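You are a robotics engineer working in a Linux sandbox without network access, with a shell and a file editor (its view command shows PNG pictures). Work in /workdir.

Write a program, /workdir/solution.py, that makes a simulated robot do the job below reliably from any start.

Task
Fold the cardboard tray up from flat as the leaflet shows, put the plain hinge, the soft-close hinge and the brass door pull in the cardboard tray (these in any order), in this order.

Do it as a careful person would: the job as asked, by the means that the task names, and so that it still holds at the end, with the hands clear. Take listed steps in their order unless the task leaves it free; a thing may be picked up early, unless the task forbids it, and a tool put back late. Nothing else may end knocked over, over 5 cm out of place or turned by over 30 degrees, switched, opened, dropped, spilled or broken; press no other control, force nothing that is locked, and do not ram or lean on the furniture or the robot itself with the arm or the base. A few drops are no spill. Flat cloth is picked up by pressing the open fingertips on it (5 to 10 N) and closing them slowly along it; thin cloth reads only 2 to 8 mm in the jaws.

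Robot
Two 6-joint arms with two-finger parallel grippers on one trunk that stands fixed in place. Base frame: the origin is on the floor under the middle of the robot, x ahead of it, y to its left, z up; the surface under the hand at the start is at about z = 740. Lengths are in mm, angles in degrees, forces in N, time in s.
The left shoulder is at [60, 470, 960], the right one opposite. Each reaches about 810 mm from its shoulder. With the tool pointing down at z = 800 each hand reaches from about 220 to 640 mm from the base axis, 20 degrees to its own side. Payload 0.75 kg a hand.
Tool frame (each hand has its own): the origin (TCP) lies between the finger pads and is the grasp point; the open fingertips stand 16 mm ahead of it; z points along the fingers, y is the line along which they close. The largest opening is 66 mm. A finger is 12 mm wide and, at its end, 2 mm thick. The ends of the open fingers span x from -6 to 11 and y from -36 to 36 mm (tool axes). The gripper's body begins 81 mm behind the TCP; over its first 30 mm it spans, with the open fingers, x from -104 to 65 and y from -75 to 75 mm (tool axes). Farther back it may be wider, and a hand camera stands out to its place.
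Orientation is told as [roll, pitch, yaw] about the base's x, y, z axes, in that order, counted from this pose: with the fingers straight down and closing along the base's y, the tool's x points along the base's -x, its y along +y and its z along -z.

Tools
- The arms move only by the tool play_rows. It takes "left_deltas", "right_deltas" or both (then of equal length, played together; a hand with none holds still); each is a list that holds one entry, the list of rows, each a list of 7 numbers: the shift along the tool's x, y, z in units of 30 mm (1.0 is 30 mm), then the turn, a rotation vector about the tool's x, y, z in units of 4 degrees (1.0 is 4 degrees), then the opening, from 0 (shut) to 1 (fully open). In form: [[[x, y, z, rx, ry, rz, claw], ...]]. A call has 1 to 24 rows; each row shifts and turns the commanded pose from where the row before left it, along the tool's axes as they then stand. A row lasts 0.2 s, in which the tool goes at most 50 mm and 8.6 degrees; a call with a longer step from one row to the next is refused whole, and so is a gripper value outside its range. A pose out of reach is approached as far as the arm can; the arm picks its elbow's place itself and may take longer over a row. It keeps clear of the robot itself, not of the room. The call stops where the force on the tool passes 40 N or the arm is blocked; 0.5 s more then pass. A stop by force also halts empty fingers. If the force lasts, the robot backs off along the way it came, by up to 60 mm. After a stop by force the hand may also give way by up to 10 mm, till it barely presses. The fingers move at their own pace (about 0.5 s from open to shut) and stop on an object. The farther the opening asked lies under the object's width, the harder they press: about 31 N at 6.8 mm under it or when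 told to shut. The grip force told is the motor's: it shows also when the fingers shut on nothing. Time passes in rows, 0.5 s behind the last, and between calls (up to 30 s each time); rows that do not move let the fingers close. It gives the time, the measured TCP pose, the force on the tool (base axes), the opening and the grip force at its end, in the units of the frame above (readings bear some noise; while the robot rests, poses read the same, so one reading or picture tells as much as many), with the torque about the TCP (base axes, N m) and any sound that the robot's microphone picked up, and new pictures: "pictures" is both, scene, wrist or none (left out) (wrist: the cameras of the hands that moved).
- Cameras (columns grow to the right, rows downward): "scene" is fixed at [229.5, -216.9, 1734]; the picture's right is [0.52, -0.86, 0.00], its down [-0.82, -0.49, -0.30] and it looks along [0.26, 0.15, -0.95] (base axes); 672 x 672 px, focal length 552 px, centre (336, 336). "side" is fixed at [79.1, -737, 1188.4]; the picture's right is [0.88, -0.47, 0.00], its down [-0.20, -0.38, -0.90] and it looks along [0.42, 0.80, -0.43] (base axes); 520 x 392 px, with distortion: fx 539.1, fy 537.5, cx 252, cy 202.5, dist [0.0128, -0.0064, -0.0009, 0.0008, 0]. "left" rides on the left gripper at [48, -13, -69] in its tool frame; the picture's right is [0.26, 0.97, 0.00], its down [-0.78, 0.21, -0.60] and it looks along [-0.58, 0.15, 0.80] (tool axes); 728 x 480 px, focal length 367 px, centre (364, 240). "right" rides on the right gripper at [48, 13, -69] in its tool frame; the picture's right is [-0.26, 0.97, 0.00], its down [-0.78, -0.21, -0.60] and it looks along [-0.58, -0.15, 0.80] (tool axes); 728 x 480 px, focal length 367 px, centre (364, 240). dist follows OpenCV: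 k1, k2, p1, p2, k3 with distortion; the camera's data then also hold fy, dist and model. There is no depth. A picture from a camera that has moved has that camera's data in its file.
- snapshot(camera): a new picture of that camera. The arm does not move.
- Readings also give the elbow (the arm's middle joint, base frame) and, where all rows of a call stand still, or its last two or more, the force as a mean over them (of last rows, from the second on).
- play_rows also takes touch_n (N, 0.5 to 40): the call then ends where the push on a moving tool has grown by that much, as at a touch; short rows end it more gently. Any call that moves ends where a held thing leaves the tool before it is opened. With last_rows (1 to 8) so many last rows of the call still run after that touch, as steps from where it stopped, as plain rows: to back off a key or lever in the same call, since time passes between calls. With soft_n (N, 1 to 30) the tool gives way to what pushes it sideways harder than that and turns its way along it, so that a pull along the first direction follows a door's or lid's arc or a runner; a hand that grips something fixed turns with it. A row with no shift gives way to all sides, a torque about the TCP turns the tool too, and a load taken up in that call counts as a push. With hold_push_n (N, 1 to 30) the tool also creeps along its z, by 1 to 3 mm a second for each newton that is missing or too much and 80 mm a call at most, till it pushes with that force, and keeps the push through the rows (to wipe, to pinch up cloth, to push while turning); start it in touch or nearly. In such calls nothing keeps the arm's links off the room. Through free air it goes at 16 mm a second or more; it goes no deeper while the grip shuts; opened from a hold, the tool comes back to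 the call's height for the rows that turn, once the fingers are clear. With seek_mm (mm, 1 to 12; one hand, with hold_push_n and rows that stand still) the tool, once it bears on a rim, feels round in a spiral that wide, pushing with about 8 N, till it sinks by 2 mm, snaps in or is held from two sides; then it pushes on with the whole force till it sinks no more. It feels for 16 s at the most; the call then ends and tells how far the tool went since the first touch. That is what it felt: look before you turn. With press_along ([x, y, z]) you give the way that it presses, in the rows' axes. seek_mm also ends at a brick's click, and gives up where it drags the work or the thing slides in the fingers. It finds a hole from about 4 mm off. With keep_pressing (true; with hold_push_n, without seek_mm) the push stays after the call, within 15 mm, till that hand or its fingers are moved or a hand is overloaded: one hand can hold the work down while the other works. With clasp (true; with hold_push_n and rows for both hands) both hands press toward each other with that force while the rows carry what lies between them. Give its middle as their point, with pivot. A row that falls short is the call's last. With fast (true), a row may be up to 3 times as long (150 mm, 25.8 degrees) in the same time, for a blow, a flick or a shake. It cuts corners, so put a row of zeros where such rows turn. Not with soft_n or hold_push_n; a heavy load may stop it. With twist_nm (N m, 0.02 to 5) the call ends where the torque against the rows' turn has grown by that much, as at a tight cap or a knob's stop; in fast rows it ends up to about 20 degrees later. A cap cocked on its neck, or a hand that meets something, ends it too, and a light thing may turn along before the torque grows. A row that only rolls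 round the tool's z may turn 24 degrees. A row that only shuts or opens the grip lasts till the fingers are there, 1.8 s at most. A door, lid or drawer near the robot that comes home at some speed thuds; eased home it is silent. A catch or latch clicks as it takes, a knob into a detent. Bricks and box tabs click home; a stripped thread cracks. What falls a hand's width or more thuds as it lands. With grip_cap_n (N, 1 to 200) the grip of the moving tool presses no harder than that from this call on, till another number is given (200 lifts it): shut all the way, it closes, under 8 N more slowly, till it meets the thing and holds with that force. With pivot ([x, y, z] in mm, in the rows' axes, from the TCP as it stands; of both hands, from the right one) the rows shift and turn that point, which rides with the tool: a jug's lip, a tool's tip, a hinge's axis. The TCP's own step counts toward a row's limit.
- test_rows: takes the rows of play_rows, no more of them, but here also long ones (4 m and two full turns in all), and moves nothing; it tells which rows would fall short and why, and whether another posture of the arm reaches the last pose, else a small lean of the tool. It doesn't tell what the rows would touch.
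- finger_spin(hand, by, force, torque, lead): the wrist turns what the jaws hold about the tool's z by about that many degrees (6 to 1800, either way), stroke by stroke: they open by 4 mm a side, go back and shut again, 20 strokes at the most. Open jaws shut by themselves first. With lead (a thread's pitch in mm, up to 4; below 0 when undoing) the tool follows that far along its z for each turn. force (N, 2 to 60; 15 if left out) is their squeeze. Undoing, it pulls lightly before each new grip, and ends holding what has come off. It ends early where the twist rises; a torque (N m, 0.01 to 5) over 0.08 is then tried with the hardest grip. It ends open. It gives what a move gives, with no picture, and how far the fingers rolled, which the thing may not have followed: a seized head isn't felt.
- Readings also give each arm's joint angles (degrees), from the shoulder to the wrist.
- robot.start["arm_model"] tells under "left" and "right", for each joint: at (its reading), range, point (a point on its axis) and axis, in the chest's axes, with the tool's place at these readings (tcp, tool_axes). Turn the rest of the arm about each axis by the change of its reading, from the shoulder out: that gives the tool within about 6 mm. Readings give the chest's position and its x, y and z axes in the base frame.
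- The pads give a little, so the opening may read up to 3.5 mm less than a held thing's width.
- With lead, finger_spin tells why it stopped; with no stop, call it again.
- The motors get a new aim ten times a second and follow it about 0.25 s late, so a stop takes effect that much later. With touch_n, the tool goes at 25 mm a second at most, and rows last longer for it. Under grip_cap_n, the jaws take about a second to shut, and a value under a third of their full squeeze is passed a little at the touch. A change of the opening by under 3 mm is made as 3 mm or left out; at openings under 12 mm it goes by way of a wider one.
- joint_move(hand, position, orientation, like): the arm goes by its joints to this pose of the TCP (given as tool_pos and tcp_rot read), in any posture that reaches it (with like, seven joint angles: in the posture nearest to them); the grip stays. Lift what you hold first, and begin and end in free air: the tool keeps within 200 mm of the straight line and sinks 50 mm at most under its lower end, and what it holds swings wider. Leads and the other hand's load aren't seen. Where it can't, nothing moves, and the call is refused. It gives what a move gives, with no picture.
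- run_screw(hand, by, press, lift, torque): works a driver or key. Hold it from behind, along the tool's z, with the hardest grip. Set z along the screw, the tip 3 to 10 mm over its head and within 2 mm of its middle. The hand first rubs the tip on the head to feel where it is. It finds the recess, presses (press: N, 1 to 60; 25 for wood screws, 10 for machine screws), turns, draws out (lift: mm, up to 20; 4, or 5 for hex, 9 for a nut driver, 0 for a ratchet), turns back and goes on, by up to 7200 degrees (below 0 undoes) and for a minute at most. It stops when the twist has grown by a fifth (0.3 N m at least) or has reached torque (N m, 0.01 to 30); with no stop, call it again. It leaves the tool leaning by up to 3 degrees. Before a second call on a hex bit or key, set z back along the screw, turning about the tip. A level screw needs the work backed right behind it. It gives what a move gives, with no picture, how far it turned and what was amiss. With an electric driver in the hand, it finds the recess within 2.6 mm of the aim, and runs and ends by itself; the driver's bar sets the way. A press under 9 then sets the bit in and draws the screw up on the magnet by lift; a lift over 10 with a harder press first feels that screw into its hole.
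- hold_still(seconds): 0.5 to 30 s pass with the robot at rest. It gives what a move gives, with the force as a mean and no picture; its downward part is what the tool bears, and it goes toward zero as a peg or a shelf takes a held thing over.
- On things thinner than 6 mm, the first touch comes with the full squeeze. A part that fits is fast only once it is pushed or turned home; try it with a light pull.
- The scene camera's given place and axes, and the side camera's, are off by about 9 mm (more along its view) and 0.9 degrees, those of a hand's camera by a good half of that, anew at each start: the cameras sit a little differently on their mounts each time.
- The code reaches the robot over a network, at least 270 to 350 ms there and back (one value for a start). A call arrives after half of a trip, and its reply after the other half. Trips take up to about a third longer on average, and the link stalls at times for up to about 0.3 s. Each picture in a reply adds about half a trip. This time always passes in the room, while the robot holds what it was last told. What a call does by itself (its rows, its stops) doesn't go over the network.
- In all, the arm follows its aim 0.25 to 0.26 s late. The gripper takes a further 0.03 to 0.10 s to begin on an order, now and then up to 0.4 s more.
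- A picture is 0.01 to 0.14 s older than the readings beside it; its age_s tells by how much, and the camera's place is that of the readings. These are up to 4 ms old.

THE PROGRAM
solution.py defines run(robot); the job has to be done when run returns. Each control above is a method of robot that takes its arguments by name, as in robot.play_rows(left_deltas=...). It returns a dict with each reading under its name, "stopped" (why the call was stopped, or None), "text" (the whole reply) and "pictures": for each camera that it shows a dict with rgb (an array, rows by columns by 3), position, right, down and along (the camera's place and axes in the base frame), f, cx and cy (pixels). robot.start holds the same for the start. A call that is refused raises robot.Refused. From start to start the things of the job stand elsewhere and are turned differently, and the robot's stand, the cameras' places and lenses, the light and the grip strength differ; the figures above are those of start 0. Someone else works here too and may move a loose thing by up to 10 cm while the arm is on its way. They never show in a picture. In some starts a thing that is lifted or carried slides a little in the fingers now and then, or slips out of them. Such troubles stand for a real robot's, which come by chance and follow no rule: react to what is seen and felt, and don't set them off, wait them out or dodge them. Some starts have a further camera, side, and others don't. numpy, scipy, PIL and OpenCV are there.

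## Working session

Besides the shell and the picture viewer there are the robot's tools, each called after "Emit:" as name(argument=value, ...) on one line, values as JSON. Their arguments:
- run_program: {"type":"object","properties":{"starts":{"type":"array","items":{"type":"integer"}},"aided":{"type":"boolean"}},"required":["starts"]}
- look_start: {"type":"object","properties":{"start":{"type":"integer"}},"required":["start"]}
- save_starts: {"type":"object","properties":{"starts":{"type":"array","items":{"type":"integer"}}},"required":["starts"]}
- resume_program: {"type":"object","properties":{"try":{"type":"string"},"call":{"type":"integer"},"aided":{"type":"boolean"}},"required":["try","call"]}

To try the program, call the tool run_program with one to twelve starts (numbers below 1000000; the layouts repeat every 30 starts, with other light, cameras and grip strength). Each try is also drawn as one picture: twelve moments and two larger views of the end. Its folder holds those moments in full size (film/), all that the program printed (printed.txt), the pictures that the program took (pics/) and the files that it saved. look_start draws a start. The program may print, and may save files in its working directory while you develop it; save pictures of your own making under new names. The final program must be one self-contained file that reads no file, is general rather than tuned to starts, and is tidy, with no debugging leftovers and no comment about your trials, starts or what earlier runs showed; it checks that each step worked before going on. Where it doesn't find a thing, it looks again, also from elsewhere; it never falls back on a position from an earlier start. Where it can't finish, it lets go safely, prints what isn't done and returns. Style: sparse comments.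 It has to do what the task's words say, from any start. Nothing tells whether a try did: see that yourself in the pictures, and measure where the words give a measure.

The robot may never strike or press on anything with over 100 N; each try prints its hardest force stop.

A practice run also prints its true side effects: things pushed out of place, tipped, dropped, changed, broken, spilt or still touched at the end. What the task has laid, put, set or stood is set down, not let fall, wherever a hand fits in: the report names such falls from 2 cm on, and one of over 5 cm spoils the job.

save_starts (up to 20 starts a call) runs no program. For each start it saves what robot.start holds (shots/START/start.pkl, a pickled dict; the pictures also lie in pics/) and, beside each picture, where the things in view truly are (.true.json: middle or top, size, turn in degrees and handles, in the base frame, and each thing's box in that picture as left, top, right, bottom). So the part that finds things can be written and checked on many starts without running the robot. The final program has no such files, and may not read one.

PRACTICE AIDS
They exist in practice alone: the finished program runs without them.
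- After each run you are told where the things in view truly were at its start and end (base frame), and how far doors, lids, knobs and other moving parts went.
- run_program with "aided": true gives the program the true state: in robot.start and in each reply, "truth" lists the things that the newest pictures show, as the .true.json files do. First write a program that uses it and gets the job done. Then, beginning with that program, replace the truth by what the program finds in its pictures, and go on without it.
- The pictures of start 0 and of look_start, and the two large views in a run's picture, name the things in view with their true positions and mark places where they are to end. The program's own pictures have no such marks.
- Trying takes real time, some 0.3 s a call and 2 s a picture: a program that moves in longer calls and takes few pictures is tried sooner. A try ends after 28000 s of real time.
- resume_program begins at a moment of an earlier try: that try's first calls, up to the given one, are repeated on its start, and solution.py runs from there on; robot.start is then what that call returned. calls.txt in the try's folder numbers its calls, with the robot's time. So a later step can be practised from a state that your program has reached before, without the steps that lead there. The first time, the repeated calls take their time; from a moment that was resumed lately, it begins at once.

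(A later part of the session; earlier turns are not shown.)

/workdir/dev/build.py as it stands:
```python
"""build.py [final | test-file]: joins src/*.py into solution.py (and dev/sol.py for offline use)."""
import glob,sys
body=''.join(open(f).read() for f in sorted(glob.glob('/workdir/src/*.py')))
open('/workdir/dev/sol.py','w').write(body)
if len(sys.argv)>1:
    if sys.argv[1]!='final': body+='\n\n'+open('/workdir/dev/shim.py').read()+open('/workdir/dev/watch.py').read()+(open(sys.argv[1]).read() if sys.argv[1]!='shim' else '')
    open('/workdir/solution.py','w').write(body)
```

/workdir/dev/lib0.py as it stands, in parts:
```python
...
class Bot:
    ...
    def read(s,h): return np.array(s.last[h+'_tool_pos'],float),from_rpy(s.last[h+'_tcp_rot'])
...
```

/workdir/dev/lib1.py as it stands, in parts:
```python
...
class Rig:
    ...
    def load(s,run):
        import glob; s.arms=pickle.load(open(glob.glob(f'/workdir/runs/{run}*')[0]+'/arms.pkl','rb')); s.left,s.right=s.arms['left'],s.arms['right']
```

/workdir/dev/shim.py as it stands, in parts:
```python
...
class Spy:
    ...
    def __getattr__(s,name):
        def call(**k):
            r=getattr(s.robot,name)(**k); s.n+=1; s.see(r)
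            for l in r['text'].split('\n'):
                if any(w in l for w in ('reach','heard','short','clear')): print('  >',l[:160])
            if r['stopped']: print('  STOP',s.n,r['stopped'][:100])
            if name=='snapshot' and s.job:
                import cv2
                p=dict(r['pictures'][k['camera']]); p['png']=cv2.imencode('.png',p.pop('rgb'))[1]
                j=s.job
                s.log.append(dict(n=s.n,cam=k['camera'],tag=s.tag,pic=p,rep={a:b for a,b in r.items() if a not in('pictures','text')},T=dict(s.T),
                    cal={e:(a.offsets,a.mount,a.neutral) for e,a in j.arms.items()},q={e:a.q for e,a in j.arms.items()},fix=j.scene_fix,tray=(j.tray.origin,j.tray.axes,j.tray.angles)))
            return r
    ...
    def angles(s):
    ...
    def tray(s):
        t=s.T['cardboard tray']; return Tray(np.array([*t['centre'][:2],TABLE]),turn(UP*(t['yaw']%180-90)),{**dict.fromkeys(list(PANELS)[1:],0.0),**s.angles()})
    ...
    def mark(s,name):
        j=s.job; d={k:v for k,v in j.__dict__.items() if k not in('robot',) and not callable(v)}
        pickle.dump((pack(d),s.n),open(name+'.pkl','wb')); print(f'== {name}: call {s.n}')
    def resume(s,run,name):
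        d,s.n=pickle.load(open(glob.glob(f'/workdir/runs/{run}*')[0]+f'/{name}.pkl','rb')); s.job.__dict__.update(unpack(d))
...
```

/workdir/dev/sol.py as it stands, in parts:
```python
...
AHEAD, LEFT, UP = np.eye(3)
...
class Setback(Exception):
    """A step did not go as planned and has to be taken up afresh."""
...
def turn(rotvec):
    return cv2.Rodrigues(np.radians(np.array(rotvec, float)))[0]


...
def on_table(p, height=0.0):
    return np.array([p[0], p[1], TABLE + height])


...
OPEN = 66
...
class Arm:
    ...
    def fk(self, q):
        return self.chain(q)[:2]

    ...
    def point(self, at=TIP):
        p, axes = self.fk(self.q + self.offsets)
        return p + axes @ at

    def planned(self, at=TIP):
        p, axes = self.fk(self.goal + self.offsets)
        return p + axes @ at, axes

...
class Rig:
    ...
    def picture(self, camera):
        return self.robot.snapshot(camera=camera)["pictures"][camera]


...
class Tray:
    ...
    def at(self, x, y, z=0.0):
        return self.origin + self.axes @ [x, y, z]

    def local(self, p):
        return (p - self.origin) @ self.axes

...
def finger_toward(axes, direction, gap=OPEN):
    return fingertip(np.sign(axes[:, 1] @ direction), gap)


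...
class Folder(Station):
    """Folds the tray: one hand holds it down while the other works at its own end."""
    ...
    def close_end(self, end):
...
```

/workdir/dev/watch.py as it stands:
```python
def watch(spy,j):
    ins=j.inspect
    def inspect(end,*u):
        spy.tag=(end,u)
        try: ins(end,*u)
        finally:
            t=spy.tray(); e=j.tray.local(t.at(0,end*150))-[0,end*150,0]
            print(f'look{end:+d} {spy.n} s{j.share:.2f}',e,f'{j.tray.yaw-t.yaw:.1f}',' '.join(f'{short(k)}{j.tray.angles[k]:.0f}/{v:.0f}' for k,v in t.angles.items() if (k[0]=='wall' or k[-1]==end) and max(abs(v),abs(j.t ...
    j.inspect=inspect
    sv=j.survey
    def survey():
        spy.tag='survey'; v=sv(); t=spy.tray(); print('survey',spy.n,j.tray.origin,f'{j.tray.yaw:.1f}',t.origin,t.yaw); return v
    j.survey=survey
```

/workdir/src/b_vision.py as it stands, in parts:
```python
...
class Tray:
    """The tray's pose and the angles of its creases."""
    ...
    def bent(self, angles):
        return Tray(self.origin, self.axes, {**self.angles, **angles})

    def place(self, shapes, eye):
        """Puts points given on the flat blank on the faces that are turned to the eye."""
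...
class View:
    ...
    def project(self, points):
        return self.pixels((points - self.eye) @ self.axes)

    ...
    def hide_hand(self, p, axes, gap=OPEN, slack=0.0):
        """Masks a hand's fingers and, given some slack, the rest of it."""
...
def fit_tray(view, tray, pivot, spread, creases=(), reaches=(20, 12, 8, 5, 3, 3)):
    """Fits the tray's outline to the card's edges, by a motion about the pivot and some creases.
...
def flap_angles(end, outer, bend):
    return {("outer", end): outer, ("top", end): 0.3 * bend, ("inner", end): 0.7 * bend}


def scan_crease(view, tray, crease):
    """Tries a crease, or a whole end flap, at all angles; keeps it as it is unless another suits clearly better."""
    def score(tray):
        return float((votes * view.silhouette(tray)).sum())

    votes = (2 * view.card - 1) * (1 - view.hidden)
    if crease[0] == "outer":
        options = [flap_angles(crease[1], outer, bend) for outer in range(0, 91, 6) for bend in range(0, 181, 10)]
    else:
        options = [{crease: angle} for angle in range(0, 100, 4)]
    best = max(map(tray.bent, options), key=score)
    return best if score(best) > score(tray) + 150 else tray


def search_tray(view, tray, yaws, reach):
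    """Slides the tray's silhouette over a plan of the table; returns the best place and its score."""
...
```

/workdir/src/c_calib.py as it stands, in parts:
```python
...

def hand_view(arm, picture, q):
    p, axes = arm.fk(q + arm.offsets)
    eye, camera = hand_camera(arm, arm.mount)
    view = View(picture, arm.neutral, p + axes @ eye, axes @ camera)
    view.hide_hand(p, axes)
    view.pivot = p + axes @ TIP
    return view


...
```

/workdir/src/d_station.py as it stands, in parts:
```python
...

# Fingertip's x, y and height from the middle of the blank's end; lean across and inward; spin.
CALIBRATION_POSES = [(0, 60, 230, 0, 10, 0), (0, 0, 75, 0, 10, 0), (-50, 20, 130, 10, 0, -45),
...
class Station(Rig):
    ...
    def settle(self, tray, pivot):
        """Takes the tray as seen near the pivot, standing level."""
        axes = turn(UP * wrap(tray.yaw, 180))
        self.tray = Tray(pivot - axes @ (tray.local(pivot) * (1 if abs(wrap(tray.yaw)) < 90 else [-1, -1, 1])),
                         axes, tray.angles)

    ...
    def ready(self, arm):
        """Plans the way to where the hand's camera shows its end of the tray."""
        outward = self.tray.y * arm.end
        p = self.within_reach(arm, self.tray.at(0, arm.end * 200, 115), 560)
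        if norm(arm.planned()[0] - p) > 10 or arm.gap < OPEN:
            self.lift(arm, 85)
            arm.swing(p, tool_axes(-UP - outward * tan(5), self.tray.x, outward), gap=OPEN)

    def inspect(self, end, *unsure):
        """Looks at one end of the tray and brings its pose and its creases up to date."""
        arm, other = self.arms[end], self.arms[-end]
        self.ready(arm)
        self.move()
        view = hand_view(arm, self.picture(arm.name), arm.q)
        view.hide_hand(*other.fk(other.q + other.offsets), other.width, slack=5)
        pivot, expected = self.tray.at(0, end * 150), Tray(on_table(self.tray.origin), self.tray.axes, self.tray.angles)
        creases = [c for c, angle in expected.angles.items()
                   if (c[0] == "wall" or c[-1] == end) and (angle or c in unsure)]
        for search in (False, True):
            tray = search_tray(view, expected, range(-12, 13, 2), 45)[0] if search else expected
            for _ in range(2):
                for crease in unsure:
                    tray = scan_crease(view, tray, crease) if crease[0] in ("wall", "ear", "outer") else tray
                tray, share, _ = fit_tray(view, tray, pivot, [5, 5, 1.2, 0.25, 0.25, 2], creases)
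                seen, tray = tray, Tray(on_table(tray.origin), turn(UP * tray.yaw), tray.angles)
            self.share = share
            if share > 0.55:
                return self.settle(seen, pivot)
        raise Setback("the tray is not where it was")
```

Emit:
resume_program(try="046_start18", call=128, aided=true)

```text
start 18: the program ran to its end; ended at 713 s after 124 calls; force stops 0; side effects: none; picture: runs/047_start18/film.png
truly, at the start (base frame, mm): cardboard tray middle [444.0, -6.0, 741.0], turned -80.0 degrees; plain hinge middle [343.0, -306.0, 750.0], turned -1.0 degrees; cardboard tray inside top [448.0, -5.0, 742.0], turned -80.0 degrees; soft-close hinge middle [554.0, -272.0, 754.0], turned -169.0 degrees; brass door pull middle [368.0, 429.0, 754.0], turned -5.0 degrees; cardboard tray right front ear middle [374.0, -156.0, 741.0], turned to 0.0 degrees (shut 90.0, open 0.0); cardboard tray right outer wall middle [467.0, -136.0, 741.0], turned to 0.0 degrees (shut 90.0, open 0.0); cardboard tray right wall top middle [472.0, -164.0, 741.0], turned to 0.0 degrees (shut 90.0, open 0.0); cardboard tray left front ear middle [326.0, 110.0, 741.0], turned to 0.0 degrees (shut 90.0, open 0.0); cardboard tray right inner wall middle [477.0, -191.0, 741.0], turned to 0.0 degrees (shut 90.0, open 0.0); cardboard tray left outer wall middle [421.0, 124.0, 741.0], turned to 0.0 degrees (shut 90.0, open 0.0); cardboard tray left wall top middle [416.0, 152.0, 741.0], turned to 0.0 degrees (shut 90.0, open 0.0); cardboard tray front wall middle [349.0, -23.0, 741.0], turned to 0.0 degrees (shut 90.0, open 0.0); cardboard tray left inner wall middle [411.0, 179.0, 741.0], turned to 0.0 degrees (shut 90.0, open 0.0);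 cardboard tray right back ear middle [562.0, -122.0, 741.0], turned to 0.0 degrees (shut 90.0, open 0.0); cardboard tray left back ear middle [515.0, 144.0, 741.0], turned to 0.0 degrees (shut 90.0, open 0.0)
truly, at the end (base frame, mm): cardboard tray middle [404.0, 2.0, 741.0], turned -98.0 degrees; plain hinge middle [343.0, -306.0, 750.0], turned -1.0 degrees; cardboard tray inside top [408.0, 2.0, 742.0], turned -98.0 degrees; soft-close hinge middle [560.0, -269.0, 754.0], turned -173.0 degrees; brass door pull middle [368.0, 429.0, 754.0], turned -5.0 degrees; cardboard tray right wall top middle [385.0, -134.0, 784.0], turned to 31.4 degrees (shut 90.0, open 0.0); cardboard tray right inner wall middle [388.0, -111.0, 796.0], turned to 74.4 degrees (shut 90.0, open 0.0); cardboard tray left wall top middle [419.0, 105.0, 793.0], turned to 85.9 degrees (shut 90.0, open 0.0); cardboard tray right outer wall middle [387.0, -118.0, 762.0], turned to 51.9 degrees (shut 90.0, open 0.0); cardboard tray left outer wall middle [419.0, 107.0, 767.0], turned to 89.5 degrees (shut 90.0, open 0.0); cardboard tray left inner wall middle [418.0, 102.0, 768.0], turned to 93.3 degrees (shut 90.0, open 0.0); cardboard tray left back ear middle [459.0, 99.0, 767.0], turned to 89.6 degrees (shut 90.0, open 0.0); cardboard tray left front ear middle [379.0, 111.0, 767.0], turned to 89.6 degrees (shut 90.0, open 0.0); cardboard tray right back ear middle [430.0, -106.0, 767.0], turned to 88.9 degrees (shut 90.0, open 0.0); cardboard tray right front ear middle [350.0, -95.0, 767.0], turned to 89.0 degrees (shut 90.0, open 0.0); cardboard tray back wall middle [476.0, -8.0, 767.0], turned to 87.4 degrees (shut 90.0, open 0.0)
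truly, parts that move: cardboard tray right front ear turns from 90 (shut) to 0 (open) degrees: 0 at the start, -17.8 to 157.1 on the way, 89 at the end; cardboard tray right outer wall turns from 90 (shut) to 0 (open) degrees: 0 at the start, -0.1 to 90.5 on the way, 51.9 at the end; cardboard tray right wall top turns from 90 (shut) to 0 (open) degrees: 0 at the start, 0 to 59.6 on the way, 31.4 at the end; cardboard tray left front ear turns from 90 (shut) to 0 (open) degrees: 0 at the start, -19.3 to 156.9 on the way, 89.6 at the end; cardboard tray right inner wall turns from 90 (shut) to 0 (open) degrees: 0 at the start, 0 to 139 on the way, 74.4 at the end; cardboard tray left outer wall turns from 90 (shut) to 0 (open) degrees: 0 at the start, -0.1 to 90.6 on the way, 89.5 at the end; cardboard tray left wall top turns from 90 (shut) to 0 (open) degrees: 0 at the start, -0.2 to 87.5 on the way, 85.9 at the end; cardboard tray front wall turns from 90 (shut) to 0 (open) degrees: 0 at the start, 0 to 145.6 on the way, 87.5 at the end
look+1 130 s0.90 [-3.5  0.5 -0.1] -0.1 w-85/0 w+82/84 e-+-3/-2
look+1 133 s0.89 [-3.6  0.5  0.1] -0.1 w-85/0 w+82/84 e-+-3/-2
look+1 143 s0.90 [-4.4  0.3  0. ] -0.1 w-85/88 w+82/84 e-+93/93 e++-2/-1
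look+1 152 s0.90 [-4.4  0.5 -0. ] 0.1 w-85/88 w+83/84 e-+93/93 e++92/92
== s4: call 154
look-1 156 s0.90 [-2.4 -0.3  0.3] -0.3 w-84/88 w+82/84 e---5/-5
look-1 159 s0.96 [-2.6 -0.1  0.4] -0.3 w-85/88 w+82/84 e---5/-5
look-1 170 s0.97 [-1.7 -1.   0.3] -0.5 w-85/88 w+82/84 e--93/93
look-1 179 s0.96 [-2.9 -0.8 -0. ] -0.2 w-85/88 w+83/84 e--93/93 e+-93/92
== s5: call 181
look+1 183 s0.97 [-2.8  0.8 -0.3] 0.3 w-85/87 w+83/84 e-+93/93 e++91/92
look+1 186 s0.99 [-3.   0.9 -0.3] 0.4 w-85/87 w+83/84 e-+93/93 e++91/92 t+-3/1 i+3/0
look+1 194 s0.99 [-4.1  0.6 -0.7] -0.0 w-84/87 w+83/84 e-+93/93 e++91/92 t+6/0 i+15/22
look+1 201 s0.99 [-4.3  2.3  0. ] -0.2 w-84/87 w+83/84 e-+93/93 e++91/92 o+47/50 t+19/3 i+48/62
  STOP 204 stopped in row 2 (left hand): the held thing left the tool; the commanded pose is now the measured o
  > heard: click, click
look+1 216 s0.95 [-5.9 -0.3 -0.3] -0.7 w-85/87 w+86/87 e-+93/90 e++91/90 o+90/90 t+88/86 i+92/93
== s6: call 216
look-1 218 s1.00 [-2.  -1.2 -0.4] -0.7 w-85/87 w+86/87 e--93/93 e+-93/92
look-1 221 s0.98 [-1.9 -1.1 -0.3] -0.6 w-85/87 w+86/87 e--93/93 e+-92/92 t--3/1 i-4/0
look-1 229 s0.98 [-3.2 -0.2 -0.3] -0.0 w-86/87 w+86/87 e--93/93 e+-92/92 t-5/0 i-14/18
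look-1 236 s0.99 [-3.7 -3.3  0. ] 0.1 w-85/87 w+86/87 e--93/93 e+-92/92 o-47/50 t-18/3 i-47/60
  STOP 239 stopped in row 2 (right hand): the held thing left the tool; the commanded pose is now the measured 
  STOP 245 stopped in row 4 (right hand): the held thing left the tool; the commanded pose is now the measured 
look-1 252 s0.99 [-2.2 -0.7  0.3] 0.1 w-87/88 w+85/87 e--93/89 e+-92/89 o-52/52 t-30/31 i-74/74
Traceback (most recent call last):
  File "solution.py", line 1166, in run
    try: test(spy)
         ~~~~^^^^^
  File "solution.py", line 1187, in test
    if i>3: f(*a); spy.mark(f's{i}')
            ~^^^^
  File "solution.py", line 1061, in close_end
    self.confirm(outer, 82)
    ~~~~~~~~~~~~^^^^^^^^^^^
  File "solution.py", line 784, in confirm
    raise Setback(f"the {crease[0]} crease stands at only {self.tray.angles[crease]:.0f} degrees")
<run_path>.Setback: the outer crease stands at only 52 degrees
```

```bash
cd /workdir; sed -n '200,216p;236,254p' runs/047_start18/calls.txt; ls runs/047_start18/film
```

```text
200 566.3 s play_rows
201 566.7 s snapshot
202 573.0 s play_rows
203 578.7 s play_rows
204 580.6 s play_rows
205 582.1 s play_rows
206 587.8 s play_rows
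207 589.5 s play_rows
208 591.1 s play_rows
209 592.9 s play_rows
210 594.5 s play_rows
211 596.8 s play_rows
212 598.5 s play_rows
213 601.7 s play_rows
214 603.9 s play_rows
215 607.8 s play_rows
216 608.1 s snapshot
236 669.9 s snapshot
237 675.8 s play_rows
238 681.4 s play_rows
239 683.2 s play_rows
240 684.8 s play_rows
241 690.5 s play_rows
242 692.1 s play_rows
243 693.7 s play_rows
244 695.3 s play_rows
245 697.8 s play_rows
246 698.8 s play_rows
247 701.0 s play_rows
248 702.7 s play_rows
249 706.0 s play_rows
250 708.2 s play_rows
251 711.9 s play_rows
252 712.3 s snapshot
00_79s.png
01_99s.png
02_135s.png
03_160s.png
04_190s.png
05_226s.png
06_289s.png
07_351s.png
08_414s.png
09_490s.png
10_613s.png
11_713s.png
```

View /workdir/runs/047_start18/film.png

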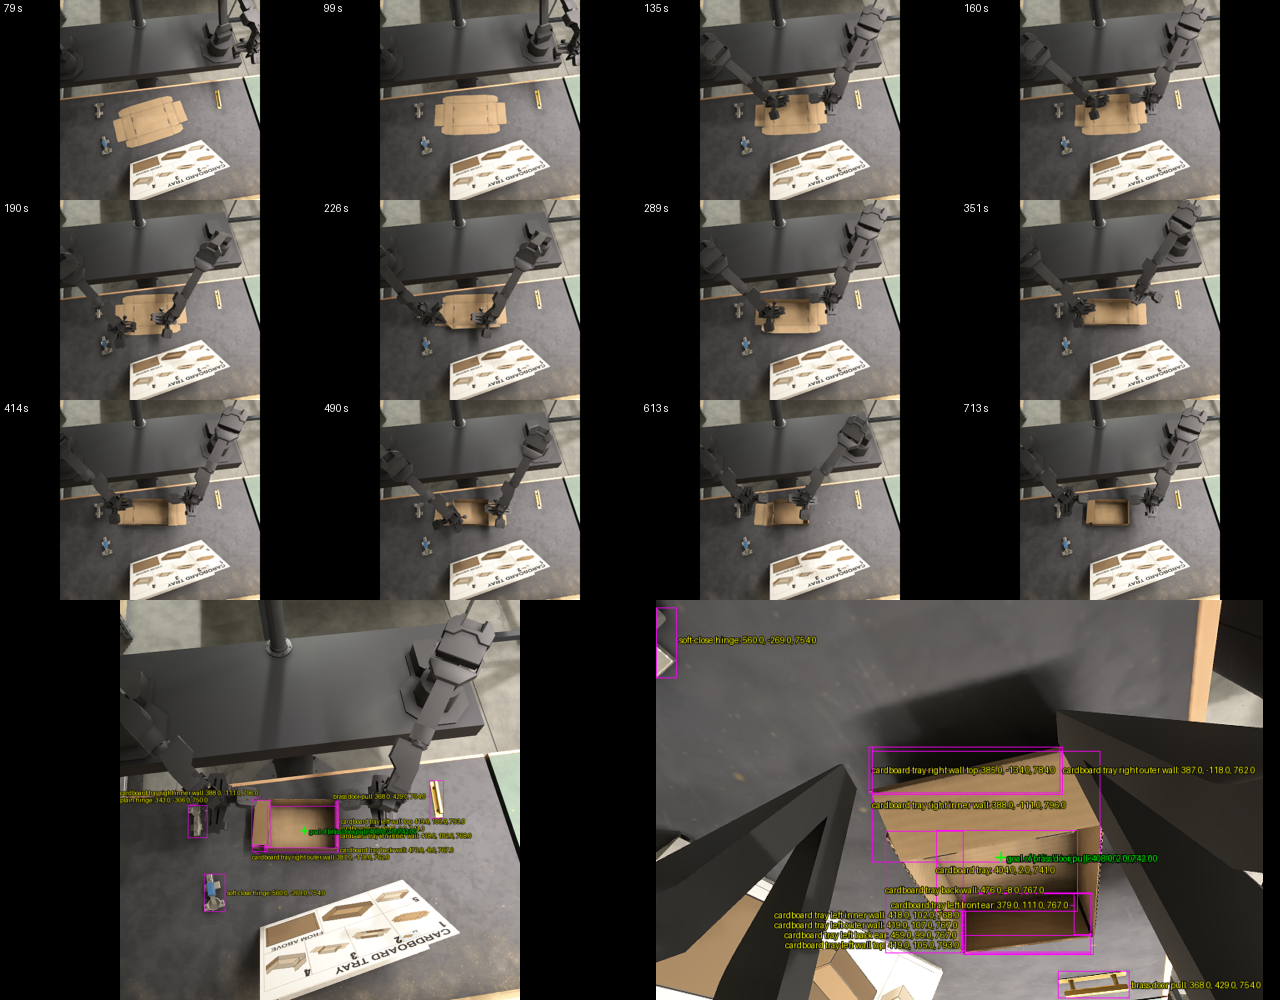

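```bash
cd /workdir/dev; cat >> watch.py <<'E'
def trace(spy,j,end,cams=None):
    mv=j.move
    def move(**k):
        mv(**k)
        for c in cams or (j.arms[end].name,): j.picture(c)
        A=spy.angles(); a,o=j.arms[end],j.arms[-end]; L=lambda p:j.tray.local(p)*[1,end,1]
        f=finger_toward(a.planned()[1],-j.tray.y*end,a.width); t=spy.tray()
        print('   ',spy.n,[round(A[c,end]) for c in('outer','top','inner')],'in',L(a.point(f)),'out',L(a.point(f*[1,-1,1])),'w',a.width,a.grip,'hold',L(o.point()),'tray',L(t.at(0,end*105)))
    j.move=move
E
cat > x3.py <<'E'
def test(spy):
    j=spy.job=Folder(spy); j.failures=0; watch(spy,j)
    spy.resume('047_start18','s6')
    tk=j.tuck
    def tuck(end): spy.mark('tuck'); trace(spy,j,end,('right','left')); tk(end)
    j.tuck=tuck
    j.close_end(-1)
E
python3 build.py x3.py
```

```text
(no output)
```

Emit:
resume_program(try="047_start18", call=216, aided=true)

```text
start 18: the program ran to its end; ended at 723 s after 58 calls; force stops 0; side effects: none; picture: runs/048_start18/film.png
truly, at the start (base frame, mm): cardboard tray middle [444.0, -6.0, 741.0], turned -80.0 degrees; plain hinge middle [343.0, -306.0, 750.0], turned -1.0 degrees; cardboard tray inside top [448.0, -5.0, 742.0], turned -80.0 degrees; soft-close hinge middle [554.0, -272.0, 754.0], turned -169.0 degrees; brass door pull middle [368.0, 429.0, 754.0], turned -5.0 degrees; cardboard tray right front ear middle [374.0, -156.0, 741.0], turned to 0.0 degrees (shut 90.0, open 0.0); cardboard tray right outer wall middle [467.0, -136.0, 741.0], turned to 0.0 degrees (shut 90.0, open 0.0); cardboard tray right wall top middle [472.0, -164.0, 741.0], turned to 0.0 degrees (shut 90.0, open 0.0); cardboard tray left front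 ear middle [326.0, 110.0, 741.0], turned to 0.0 degrees (shut 90.0, open 0.0); cardboard tray right inner wall middle [477.0, -191.0, 741.0], turned to 0.0 degrees (shut 90.0, open 0.0); cardboard tray left outer wall middle [421.0, 124.0, 741.0], turned to 0.0 degrees (shut 90.0, open 0.0); cardboard tray left wall top middle [416.0, 152.0, 741.0], turned to 0.0 degrees (shut 90.0, open 0.0); cardboard tray front wall middle [349.0, -23.0, 741.0], turned to 0.0 degrees (shut 90.0, open 0.0); cardboard tray left inner wall middle [411.0, 179.0, 741.0], turned to 0.0 degrees (shut 90.0, open 0.0); cardboard tray right back ear middle [562.0, -122.0, 741.0], turned to 0.0 degrees (shut 90.0, open 0.0); cardboard tray left back ear middle [515.0, 144.0, 741.0], turned to 0.0 degrees (shut 90.0, open 0.0)
truly, at the end (base frame, mm): cardboard tray middle [406.0, 4.0, 741.0], turned -97.0 degrees; plain hinge middle [343.0, -306.0, 750.0], turned -1.0 degrees; cardboard tray inside top [410.0, 4.0, 742.0], turned -97.0 degrees; soft-close hinge middle [560.0, -269.0, 754.0], turned -173.0 degrees; brass door pull middle [368.0, 429.0, 754.0], turned -5.0 degrees; cardboard tray left wall top middle [418.0, 107.0, 793.0], turned to 85.8 degrees (shut 90.0, open 0.0); cardboard tray right wall top middle [394.0, -99.0, 793.0], turned to 86.3 degrees (shut 90.0, open 0.0); cardboard tray left outer wall middle [418.0, 109.0, 767.0], turned to 89.5 degrees (shut 90.0, open 0.0); cardboard tray left inner wall middle [418.0, 104.0, 768.0], turned to 93.4 degrees (shut 90.0, open 0.0); cardboard tray right outer wall middle [394.0, -101.0, 767.0], turned to 89.5 degrees (shut 90.0, open 0.0); cardboard tray right inner wall middle [394.0, -96.0, 768.0], turned to 92.9 degrees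 (shut 90.0, open 0.0); cardboard tray left back ear middle [457.0, 102.0, 766.0], turned to 89.6 degrees (shut 90.0, open 0.0); cardboard tray left front ear middle [379.0, 112.0, 766.0], turned to 89.6 degrees (shut 90.0, open 0.0); cardboard tray right front ear middle [354.0, -94.0, 766.0], turned to 89.6 degrees (shut 90.0, open 0.0); cardboard tray right back ear middle [433.0, -103.0, 766.0], turned to 89.6 degrees (shut 90.0, open 0.0); cardboard tray back wall middle [477.0, -4.0, 767.0], turned to 89.2 degrees (shut 90.0, open 0.0)
truly, parts that move: cardboard tray right front ear turns from 90 (shut) to 0 (open) degrees: 0 at the start, -5.1 to 157.1 on the way, 89.6 at the end; cardboard tray right outer wall turns from 90 (shut) to 0 (open) degrees: 0 at the start, -0.1 to 90.5 on the way, 89.5 at the end; cardboard tray right wall top turns from 90 (shut) to 0 (open) degrees: 0 at the start, 0 to 87.7 on the way, 86.3 at the end; cardboard tray left front ear turns from 90 (shut) to 0 (open) degrees: 0 at the start, -2.7 to 156.9 on the way, 89.6 at the end; cardboard tray right inner wall turns from 90 (shut) to 0 (open) degrees: 0 at the start, 0 to 140.6 on the way, 92.9 at the end; cardboard tray left outer wall turns from 90 (shut) to 0 (open) degrees: 0 at the start, -0.1 to 90.6 on the way, 89.5 at the end; cardboard tray left wall top turns from 90 (shut) to 0 (open) degrees: 0 at the start, -0.2 to 87.5 on the way, 85.8 at the end; cardboard tray front wall turns from 90 (shut) to 0 (open) degrees: 0 at the start, 0 to 89.2 on the way, 89.2 at the end
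 -0.8 -0.4] -0.6 w-85/87 w+86/87 e--93/93 e+-93/92 t--3/1 i-3/0
look-1 229 s0.98 [-3.5  0.6 -0.2] 0.2 w-86/87 w+86/87 e--93/93 e+-92/92 t-4/0 i-16/18
look-1 236 s0.99 [-4.4 -2.7  0. ] 0.1 w-85/87 w+86/87 e--93/93 e+-92/92 o-47/49 t-18/2 i-48/62
== tuck: call 236
    239 [49, 2, 62] in [ 42.1 164.2  75.9] out [ 42.  223.7  47.6] w 65.9 0.0 hold [-25.7 -43.7   2.7] tray [ -4.3 107.7   0. ]
  STOP 241 stopped in row 2 (right hand): the held thing left the tool; the commanded pose is now the measured 
    244 [90, 38, 131] in [49.4 96.4 27.1] out [ 49.4 106.4  27.2] w 10.0 5.5 hold [-24.9 -44.9   2.6] tray [ -0.6 106.4   0. ]
    248 [90, 40, 131] in [49.9 95.9 26.9] out [ 49.9 105.5  27. ] w 9.6 3.6 hold [-53.1  11.1  65.3] tray [  0.2 105.3   0. ]
    251 [90, 40, 131] in [50.1 95.6 26.9] out [ 50.  105.2  27. ] w 9.6 2.8 hold [-55.6 103.1  68.6] tray [  0.2 105.3   0. ]
    254 [90, 40, 131] in [50.1 95.5 27. ] out [ 50.1 105.1  27. ] w 9.6 4.2 hold [-49.7 104.   60.5] tray [  0.1 104.3   0. ]
  STOP 255 stopped in row 4 (right hand): the held thing left the tool; the commanded pose is now the measured 
    258 [90, 54, 121] in [50.2 95.8 25.8] out [ 50.2 104.7  25.8] w 8.9 0.7 hold [-51.4  99.5  56.4] tray [  0.1 104.3   0. ]
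    261 [90, 74, 106] in [50.1 97.9 25.3] out [ 50.  103.8  25.4] w 5.9 7.7 hold [-51.4  98.9  54.7] tray [ -0.1 103.3   0. ]
    264 [90, 86, 95] in [50.2 97.5 25. ] out [ 50.2 103.8  25.1] w 6.3 8.1 hold [-51.2  98.   54.1] tray [ -0.1 103.3   0. ]
  > heard: click, click
    267 [90, 88, 93] in [50.1 97.7 24.8] out [ 50.1 103.6  24.9] w 5.9 7.3 hold [-50.2   7.7  77.4] tray [ -0.1 103.3   0. ]
    270 [90, 86, 93] in [44.3 70.8 96. ] out [ 44.4 136.7  96.6] w 65.9 0.0 hold [-50.9   7.   77.4] tray [ -0.1 103.3   0. ]
    273 [90, 86, 93] in [-32.4 196.9 117. ] out [ 33.5 197.  117.2] w 65.9 0.1 hold [   0.6 -200.3  112.3] tray [ -0.1 103.3   0. ]
look-1 274 s0.86 [-5.   1.  -0.1] 0.1 w-86/89 w+90/89 e--93/90 e+-91/90 o-54/90 t--0/86 i-0/93
Traceback (most recent call last):
  File "solution.py", line 1166, in run
    try: test(spy)
         ~~~~^^^^^
  File "solution.py", line 1197, in test
    j.close_end(-1)
    ~~~~~~~~~~~^^^^
  File "solution.py", line 1061, in close_end
    self.confirm(outer, 82)
    ~~~~~~~~~~~~^^^^^^^^^^^
  File "solution.py", line 784, in confirm
    raise Setback(f"the {crease[0]} crease stands at only {self.tray.angles[crease]:.0f} degrees")
<run_path>.Setback: the outer crease stands at only 54 degrees
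```

```bash
cd /workdir; python3 - <<'E'
import pickle,cv2,numpy as np,sys
L=pickle.load(open('runs/048_start18/log.pkl','rb'))
ims=[]
for n in (243,250,251,257,263,274):
    for l in L:
        if l['n']==n:
            im=cv2.imdecode(l['pic']['png'],1)[...,::-1].copy(); cv2.putText(im,f"{n} {l['cam']}",(5,20),0,.7,(0,255,255),2); ims.append(cv2.resize(im,None,fx=.85,fy=.85))
cv2.imwrite('dev/a.png',np.vstack([np.hstack(ims[:3]),np.hstack(ims[3:6])]))
E
```

```text
(no output)
```

View /workdir/dev/a.png

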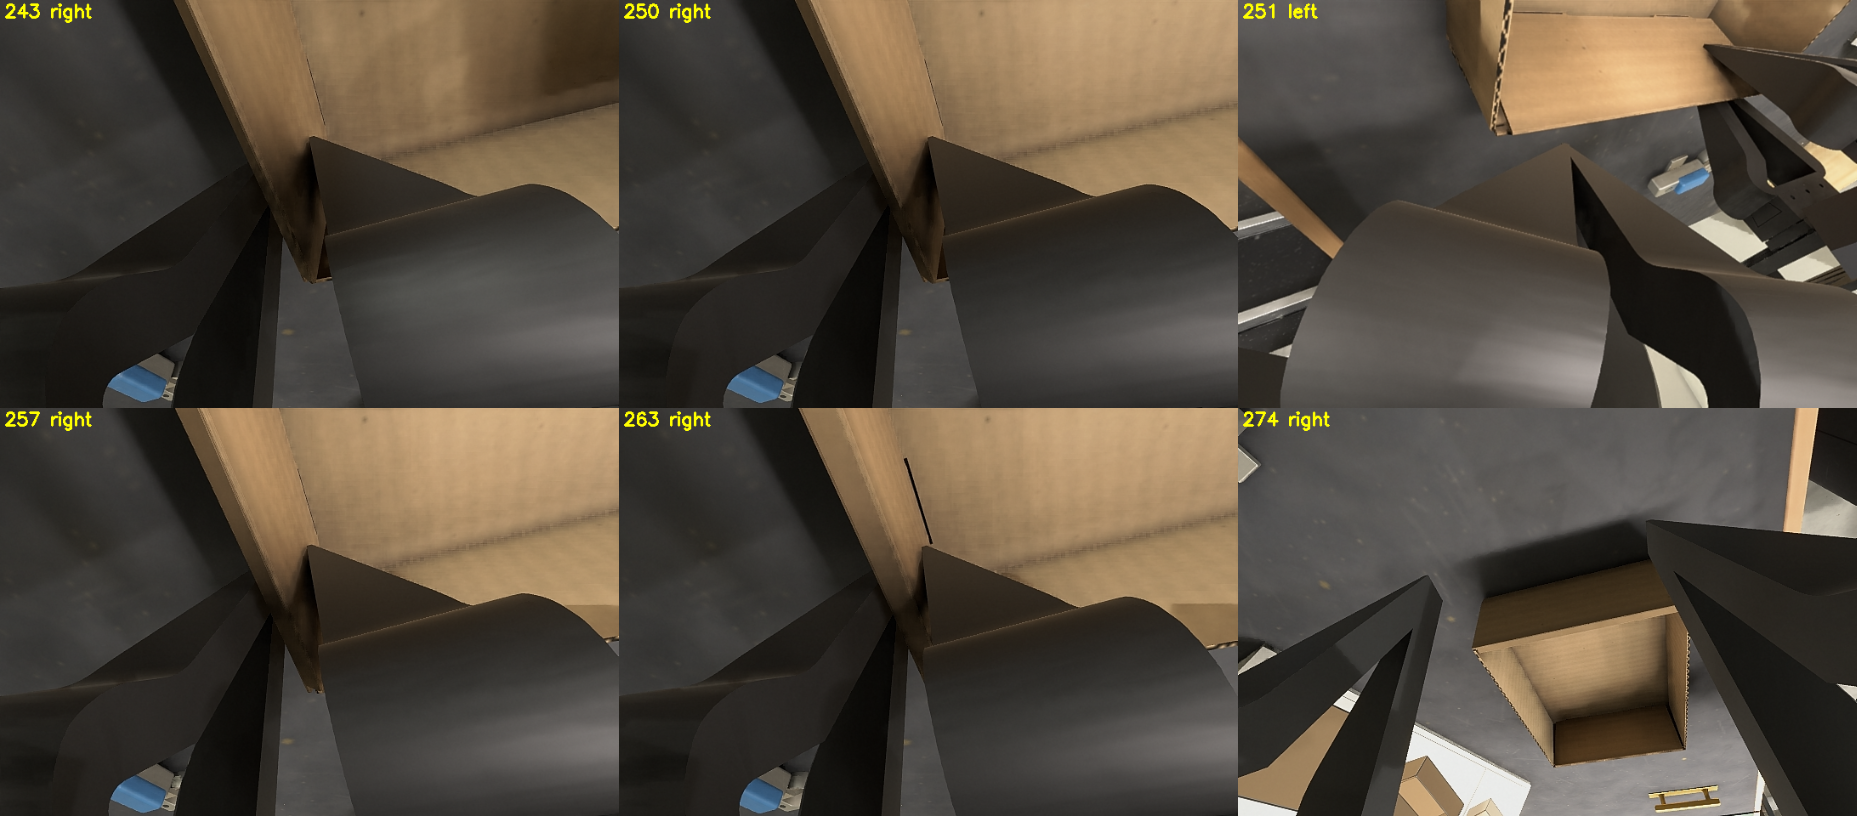

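```bash
cd /workdir; python3 - <<'E'
s=open('src/b_vision.py').read()
s=s.replace('''    return {("outer", end): outer, ("top", end): 0.3 * bend, ("inner", end): 0.7 * bend}''','''    top = np.clip(0.73 * (bend - 60), 0, 90)
    return {("outer", end): outer, ("top", end): top, ("inner", end): bend - top}''')
s=s.replace('''for outer in range(0, 91, 6) for bend in range(0, 181, 10)]''','''for outer in range(0, 91, 6)
                   for bend in range(0, 181, 10) if bend > 0.8 * outer - 10]''')
open('src/b_vision.py','w').write(s)
s=open('src/c_calib.py').read()
s=s.replace("def hand_view(arm, picture, q):","def hand_view(arm, picture, q, gap=OPEN):").replace("view.hide_hand(p, axes)","view.hide_hand(p, axes, gap)")
open('src/c_calib.py','w').write(s)
s=open('src/d_station.py').read()
s=s[:s.index('    def inspect(self, end, *unsure):')]+'''    def hand_view(self, arm):
        view, other = hand_view(arm, self.picture(arm.name), arm.q, arm.width), self.arms[-arm.end]
        view.hide_hand(*other.fk(other.q + other.offsets), other.width, slack=5)
        return view

    def inspect(self, end, *unsure):
        """Looks at one end of the tray and brings its pose and its creases up to date."""
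        self.ready(self.arms[end])
        self.move()
        view, pivot, angles = self.hand_view(self.arms[end]), self.tray.at(0, end * 150), self.tray.angles
        creases = [c for c in angles if (c[0] == "wall" or c[-1] == end) and (angles[c] or c in unsure)]
        for search in (False, True):
            tray = search_tray(view, self.tray, range(-12, 13, 2), 45)[0] if search else self.tray
            for _ in range(2):
                tray = Tray(on_table(tray.origin), turn(UP * tray.yaw), angles)
                for crease in unsure:
                    tray = scan_crease(view, tray, crease) if crease[0] in ("wall", "ear", "outer") else tray
                tray, self.share, _ = fit_tray(view, tray, pivot, SPREAD, creases)
            if self.share > 0.55:
                return self.settle(tray, pivot)
        raise Setback("the tray is not where it was")
'''
s=s.replace("# Fingertip's x, y and height","SPREAD = [5, 5, 1.2, 0.25, 0.25, 2]\n\n# Fingertip's x, y and height")
open('src/d_station.py','w').write(s)
E
cat > dev/off.py <<'E'
"""Replays logged pictures offline."""
import pickle,cv2,glob,numpy as np,sol as S
np.set_printoptions(precision=1,suppress=True,linewidth=200)
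def load(run): return pickle.load(open(glob.glob(f'/workdir/runs/{run}*')[0]+'/log.pkl','rb'))
def pic(l): p=dict(l['pic']); p['rgb']=cv2.imdecode(p['png'],1); return p
def job(l,cls=None,widths=(66,66)):
    j=object.__new__(cls or S.Folder); j.arms={}
    for e,w in zip((1,-1),widths):
        a=j.arms[e]=object.__new__(S.Arm); a.end=e; a.name='left' if e>0 else 'right'; a.shoulder=np.array([60,470*e,960.])
        a.offsets,a.mount,a.neutral=l['cal'][e]; a.q=a.goal=l['q'][e]; a.width=a.gap=l.get('w',{}).get(e,w)
    j.tray=S.Tray(*l['tray']); j.scene_fix=l['fix']; j.picture=lambda c:pic(l); j.ready=j.move=j.stow=lambda *a,**k:None
    return j
def overlay(view,tray=None,polys=()):
    im=np.clip(view.rgb,0,255).astype('u1')[...,::-1].copy(); im[view.hidden>0]//=2
    for p in (tray.place(S.OUTLINES,view.eye) if tray else polys): cv2.polylines(im,[np.round(view.project(p)*8).astype('i4')],True,(0,255,0),1,cv2.LINE_AA,3)
    return im
def sheet(ims,cols=2,k=1,out='/workdir/dev/a.png'):
    ims=[cv2.resize(i,None,fx=k,fy=k,interpolation=cv2.INTER_AREA if k<1 else cv2.INTER_CUBIC) for i in ims]; h,w=np.max([i.shape[:2] for i in ims],0)
    ims=[np.pad(i,((0,h-i.shape[0]),(0,w-i.shape[1]),(0,0))) for i in ims]
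    while len(ims)%cols: ims.append(ims[0]*0)
    cv2.imwrite(out,np.vstack([np.hstack(ims[i:i+cols]) for i in range(0,len(ims),cols)]))
E
sed -i "s/q={e:a.q for e,a in j.arms.items()}/q={e:a.q for e,a in j.arms.items()},w={e:a.width for e,a in j.arms.items()}/" dev/shim.py
cd dev; python3 build.py; cat > o1.py <<'E'
from off import *
L={l['n']:l for l in load('048')}; ims=[]
for n in (248,251,254):
    j=job(L[n],widths=(0,9.6)); v=j.hand_view(j.arms[1]); t0=j.tray.bent({('outer',-1):90,('top',-1):39,('inner',-1):131}); pv=t0.at(-52,-103,56)
    t,share,cov=S.fit_tray(v,t0,pv,S.SPREAD,[('wall',-1),('wall',1)]); print(n,share,t0.local(t.at(-52,-103,56)),np.sqrt(np.diag(cov)),t0.local(j.arms[1].point())); ims.append(overlay(v,t))
j=job(L[274],widths=(66,66)); j.inspect(-1,('outer',-1),('top',-1),('inner',-1)); print(j.share,j.tray.angles); ims.append(overlay(j.hand_view(j.arms[-1]),j.tray))
sheet(ims)
E
python3 o1.py
```

```text
248 0.9534883720930233 [ -48.4 -102.9   55.8] [0.8 5.  1.  0.2 0.2 0.4] [-53.1 -11.1  65.3]
251 0.9534883720930233 [ -49.3 -104.2   55.6] [0.3 0.9 0.9 0.2 0.2 0.5] [ -55.6 -103.1   68.6]
254 1.0 [ -48.5 -106.2   56.2] [0.3 1.1 0.9 0.2 0.2 0.9] [ -49.7 -104.    60.5]
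0.9653179190751445 {('wall', -1): np.float64(87.34506122622167), ('wall', 1): np.float64(87.89408517295006), ('ear', -1, -1): np.float64(93.0), ('ear', 1, -1): np.float64(91.86367827506973), ('outer', -1): np.float64(89.68782425760587), ('top', -1): np.float64(88.0), ('inner', -1): np.float64(92.0), ('ear', -1, 1): np.float64(93.0), ('ear', 1, 1): np.float64(90.78439522462656), ('outer', 1): np.float64(89.51283628595934), ('top', 1): np.float64(88.0), ('inner', 1): np.float64(92.0)}
```

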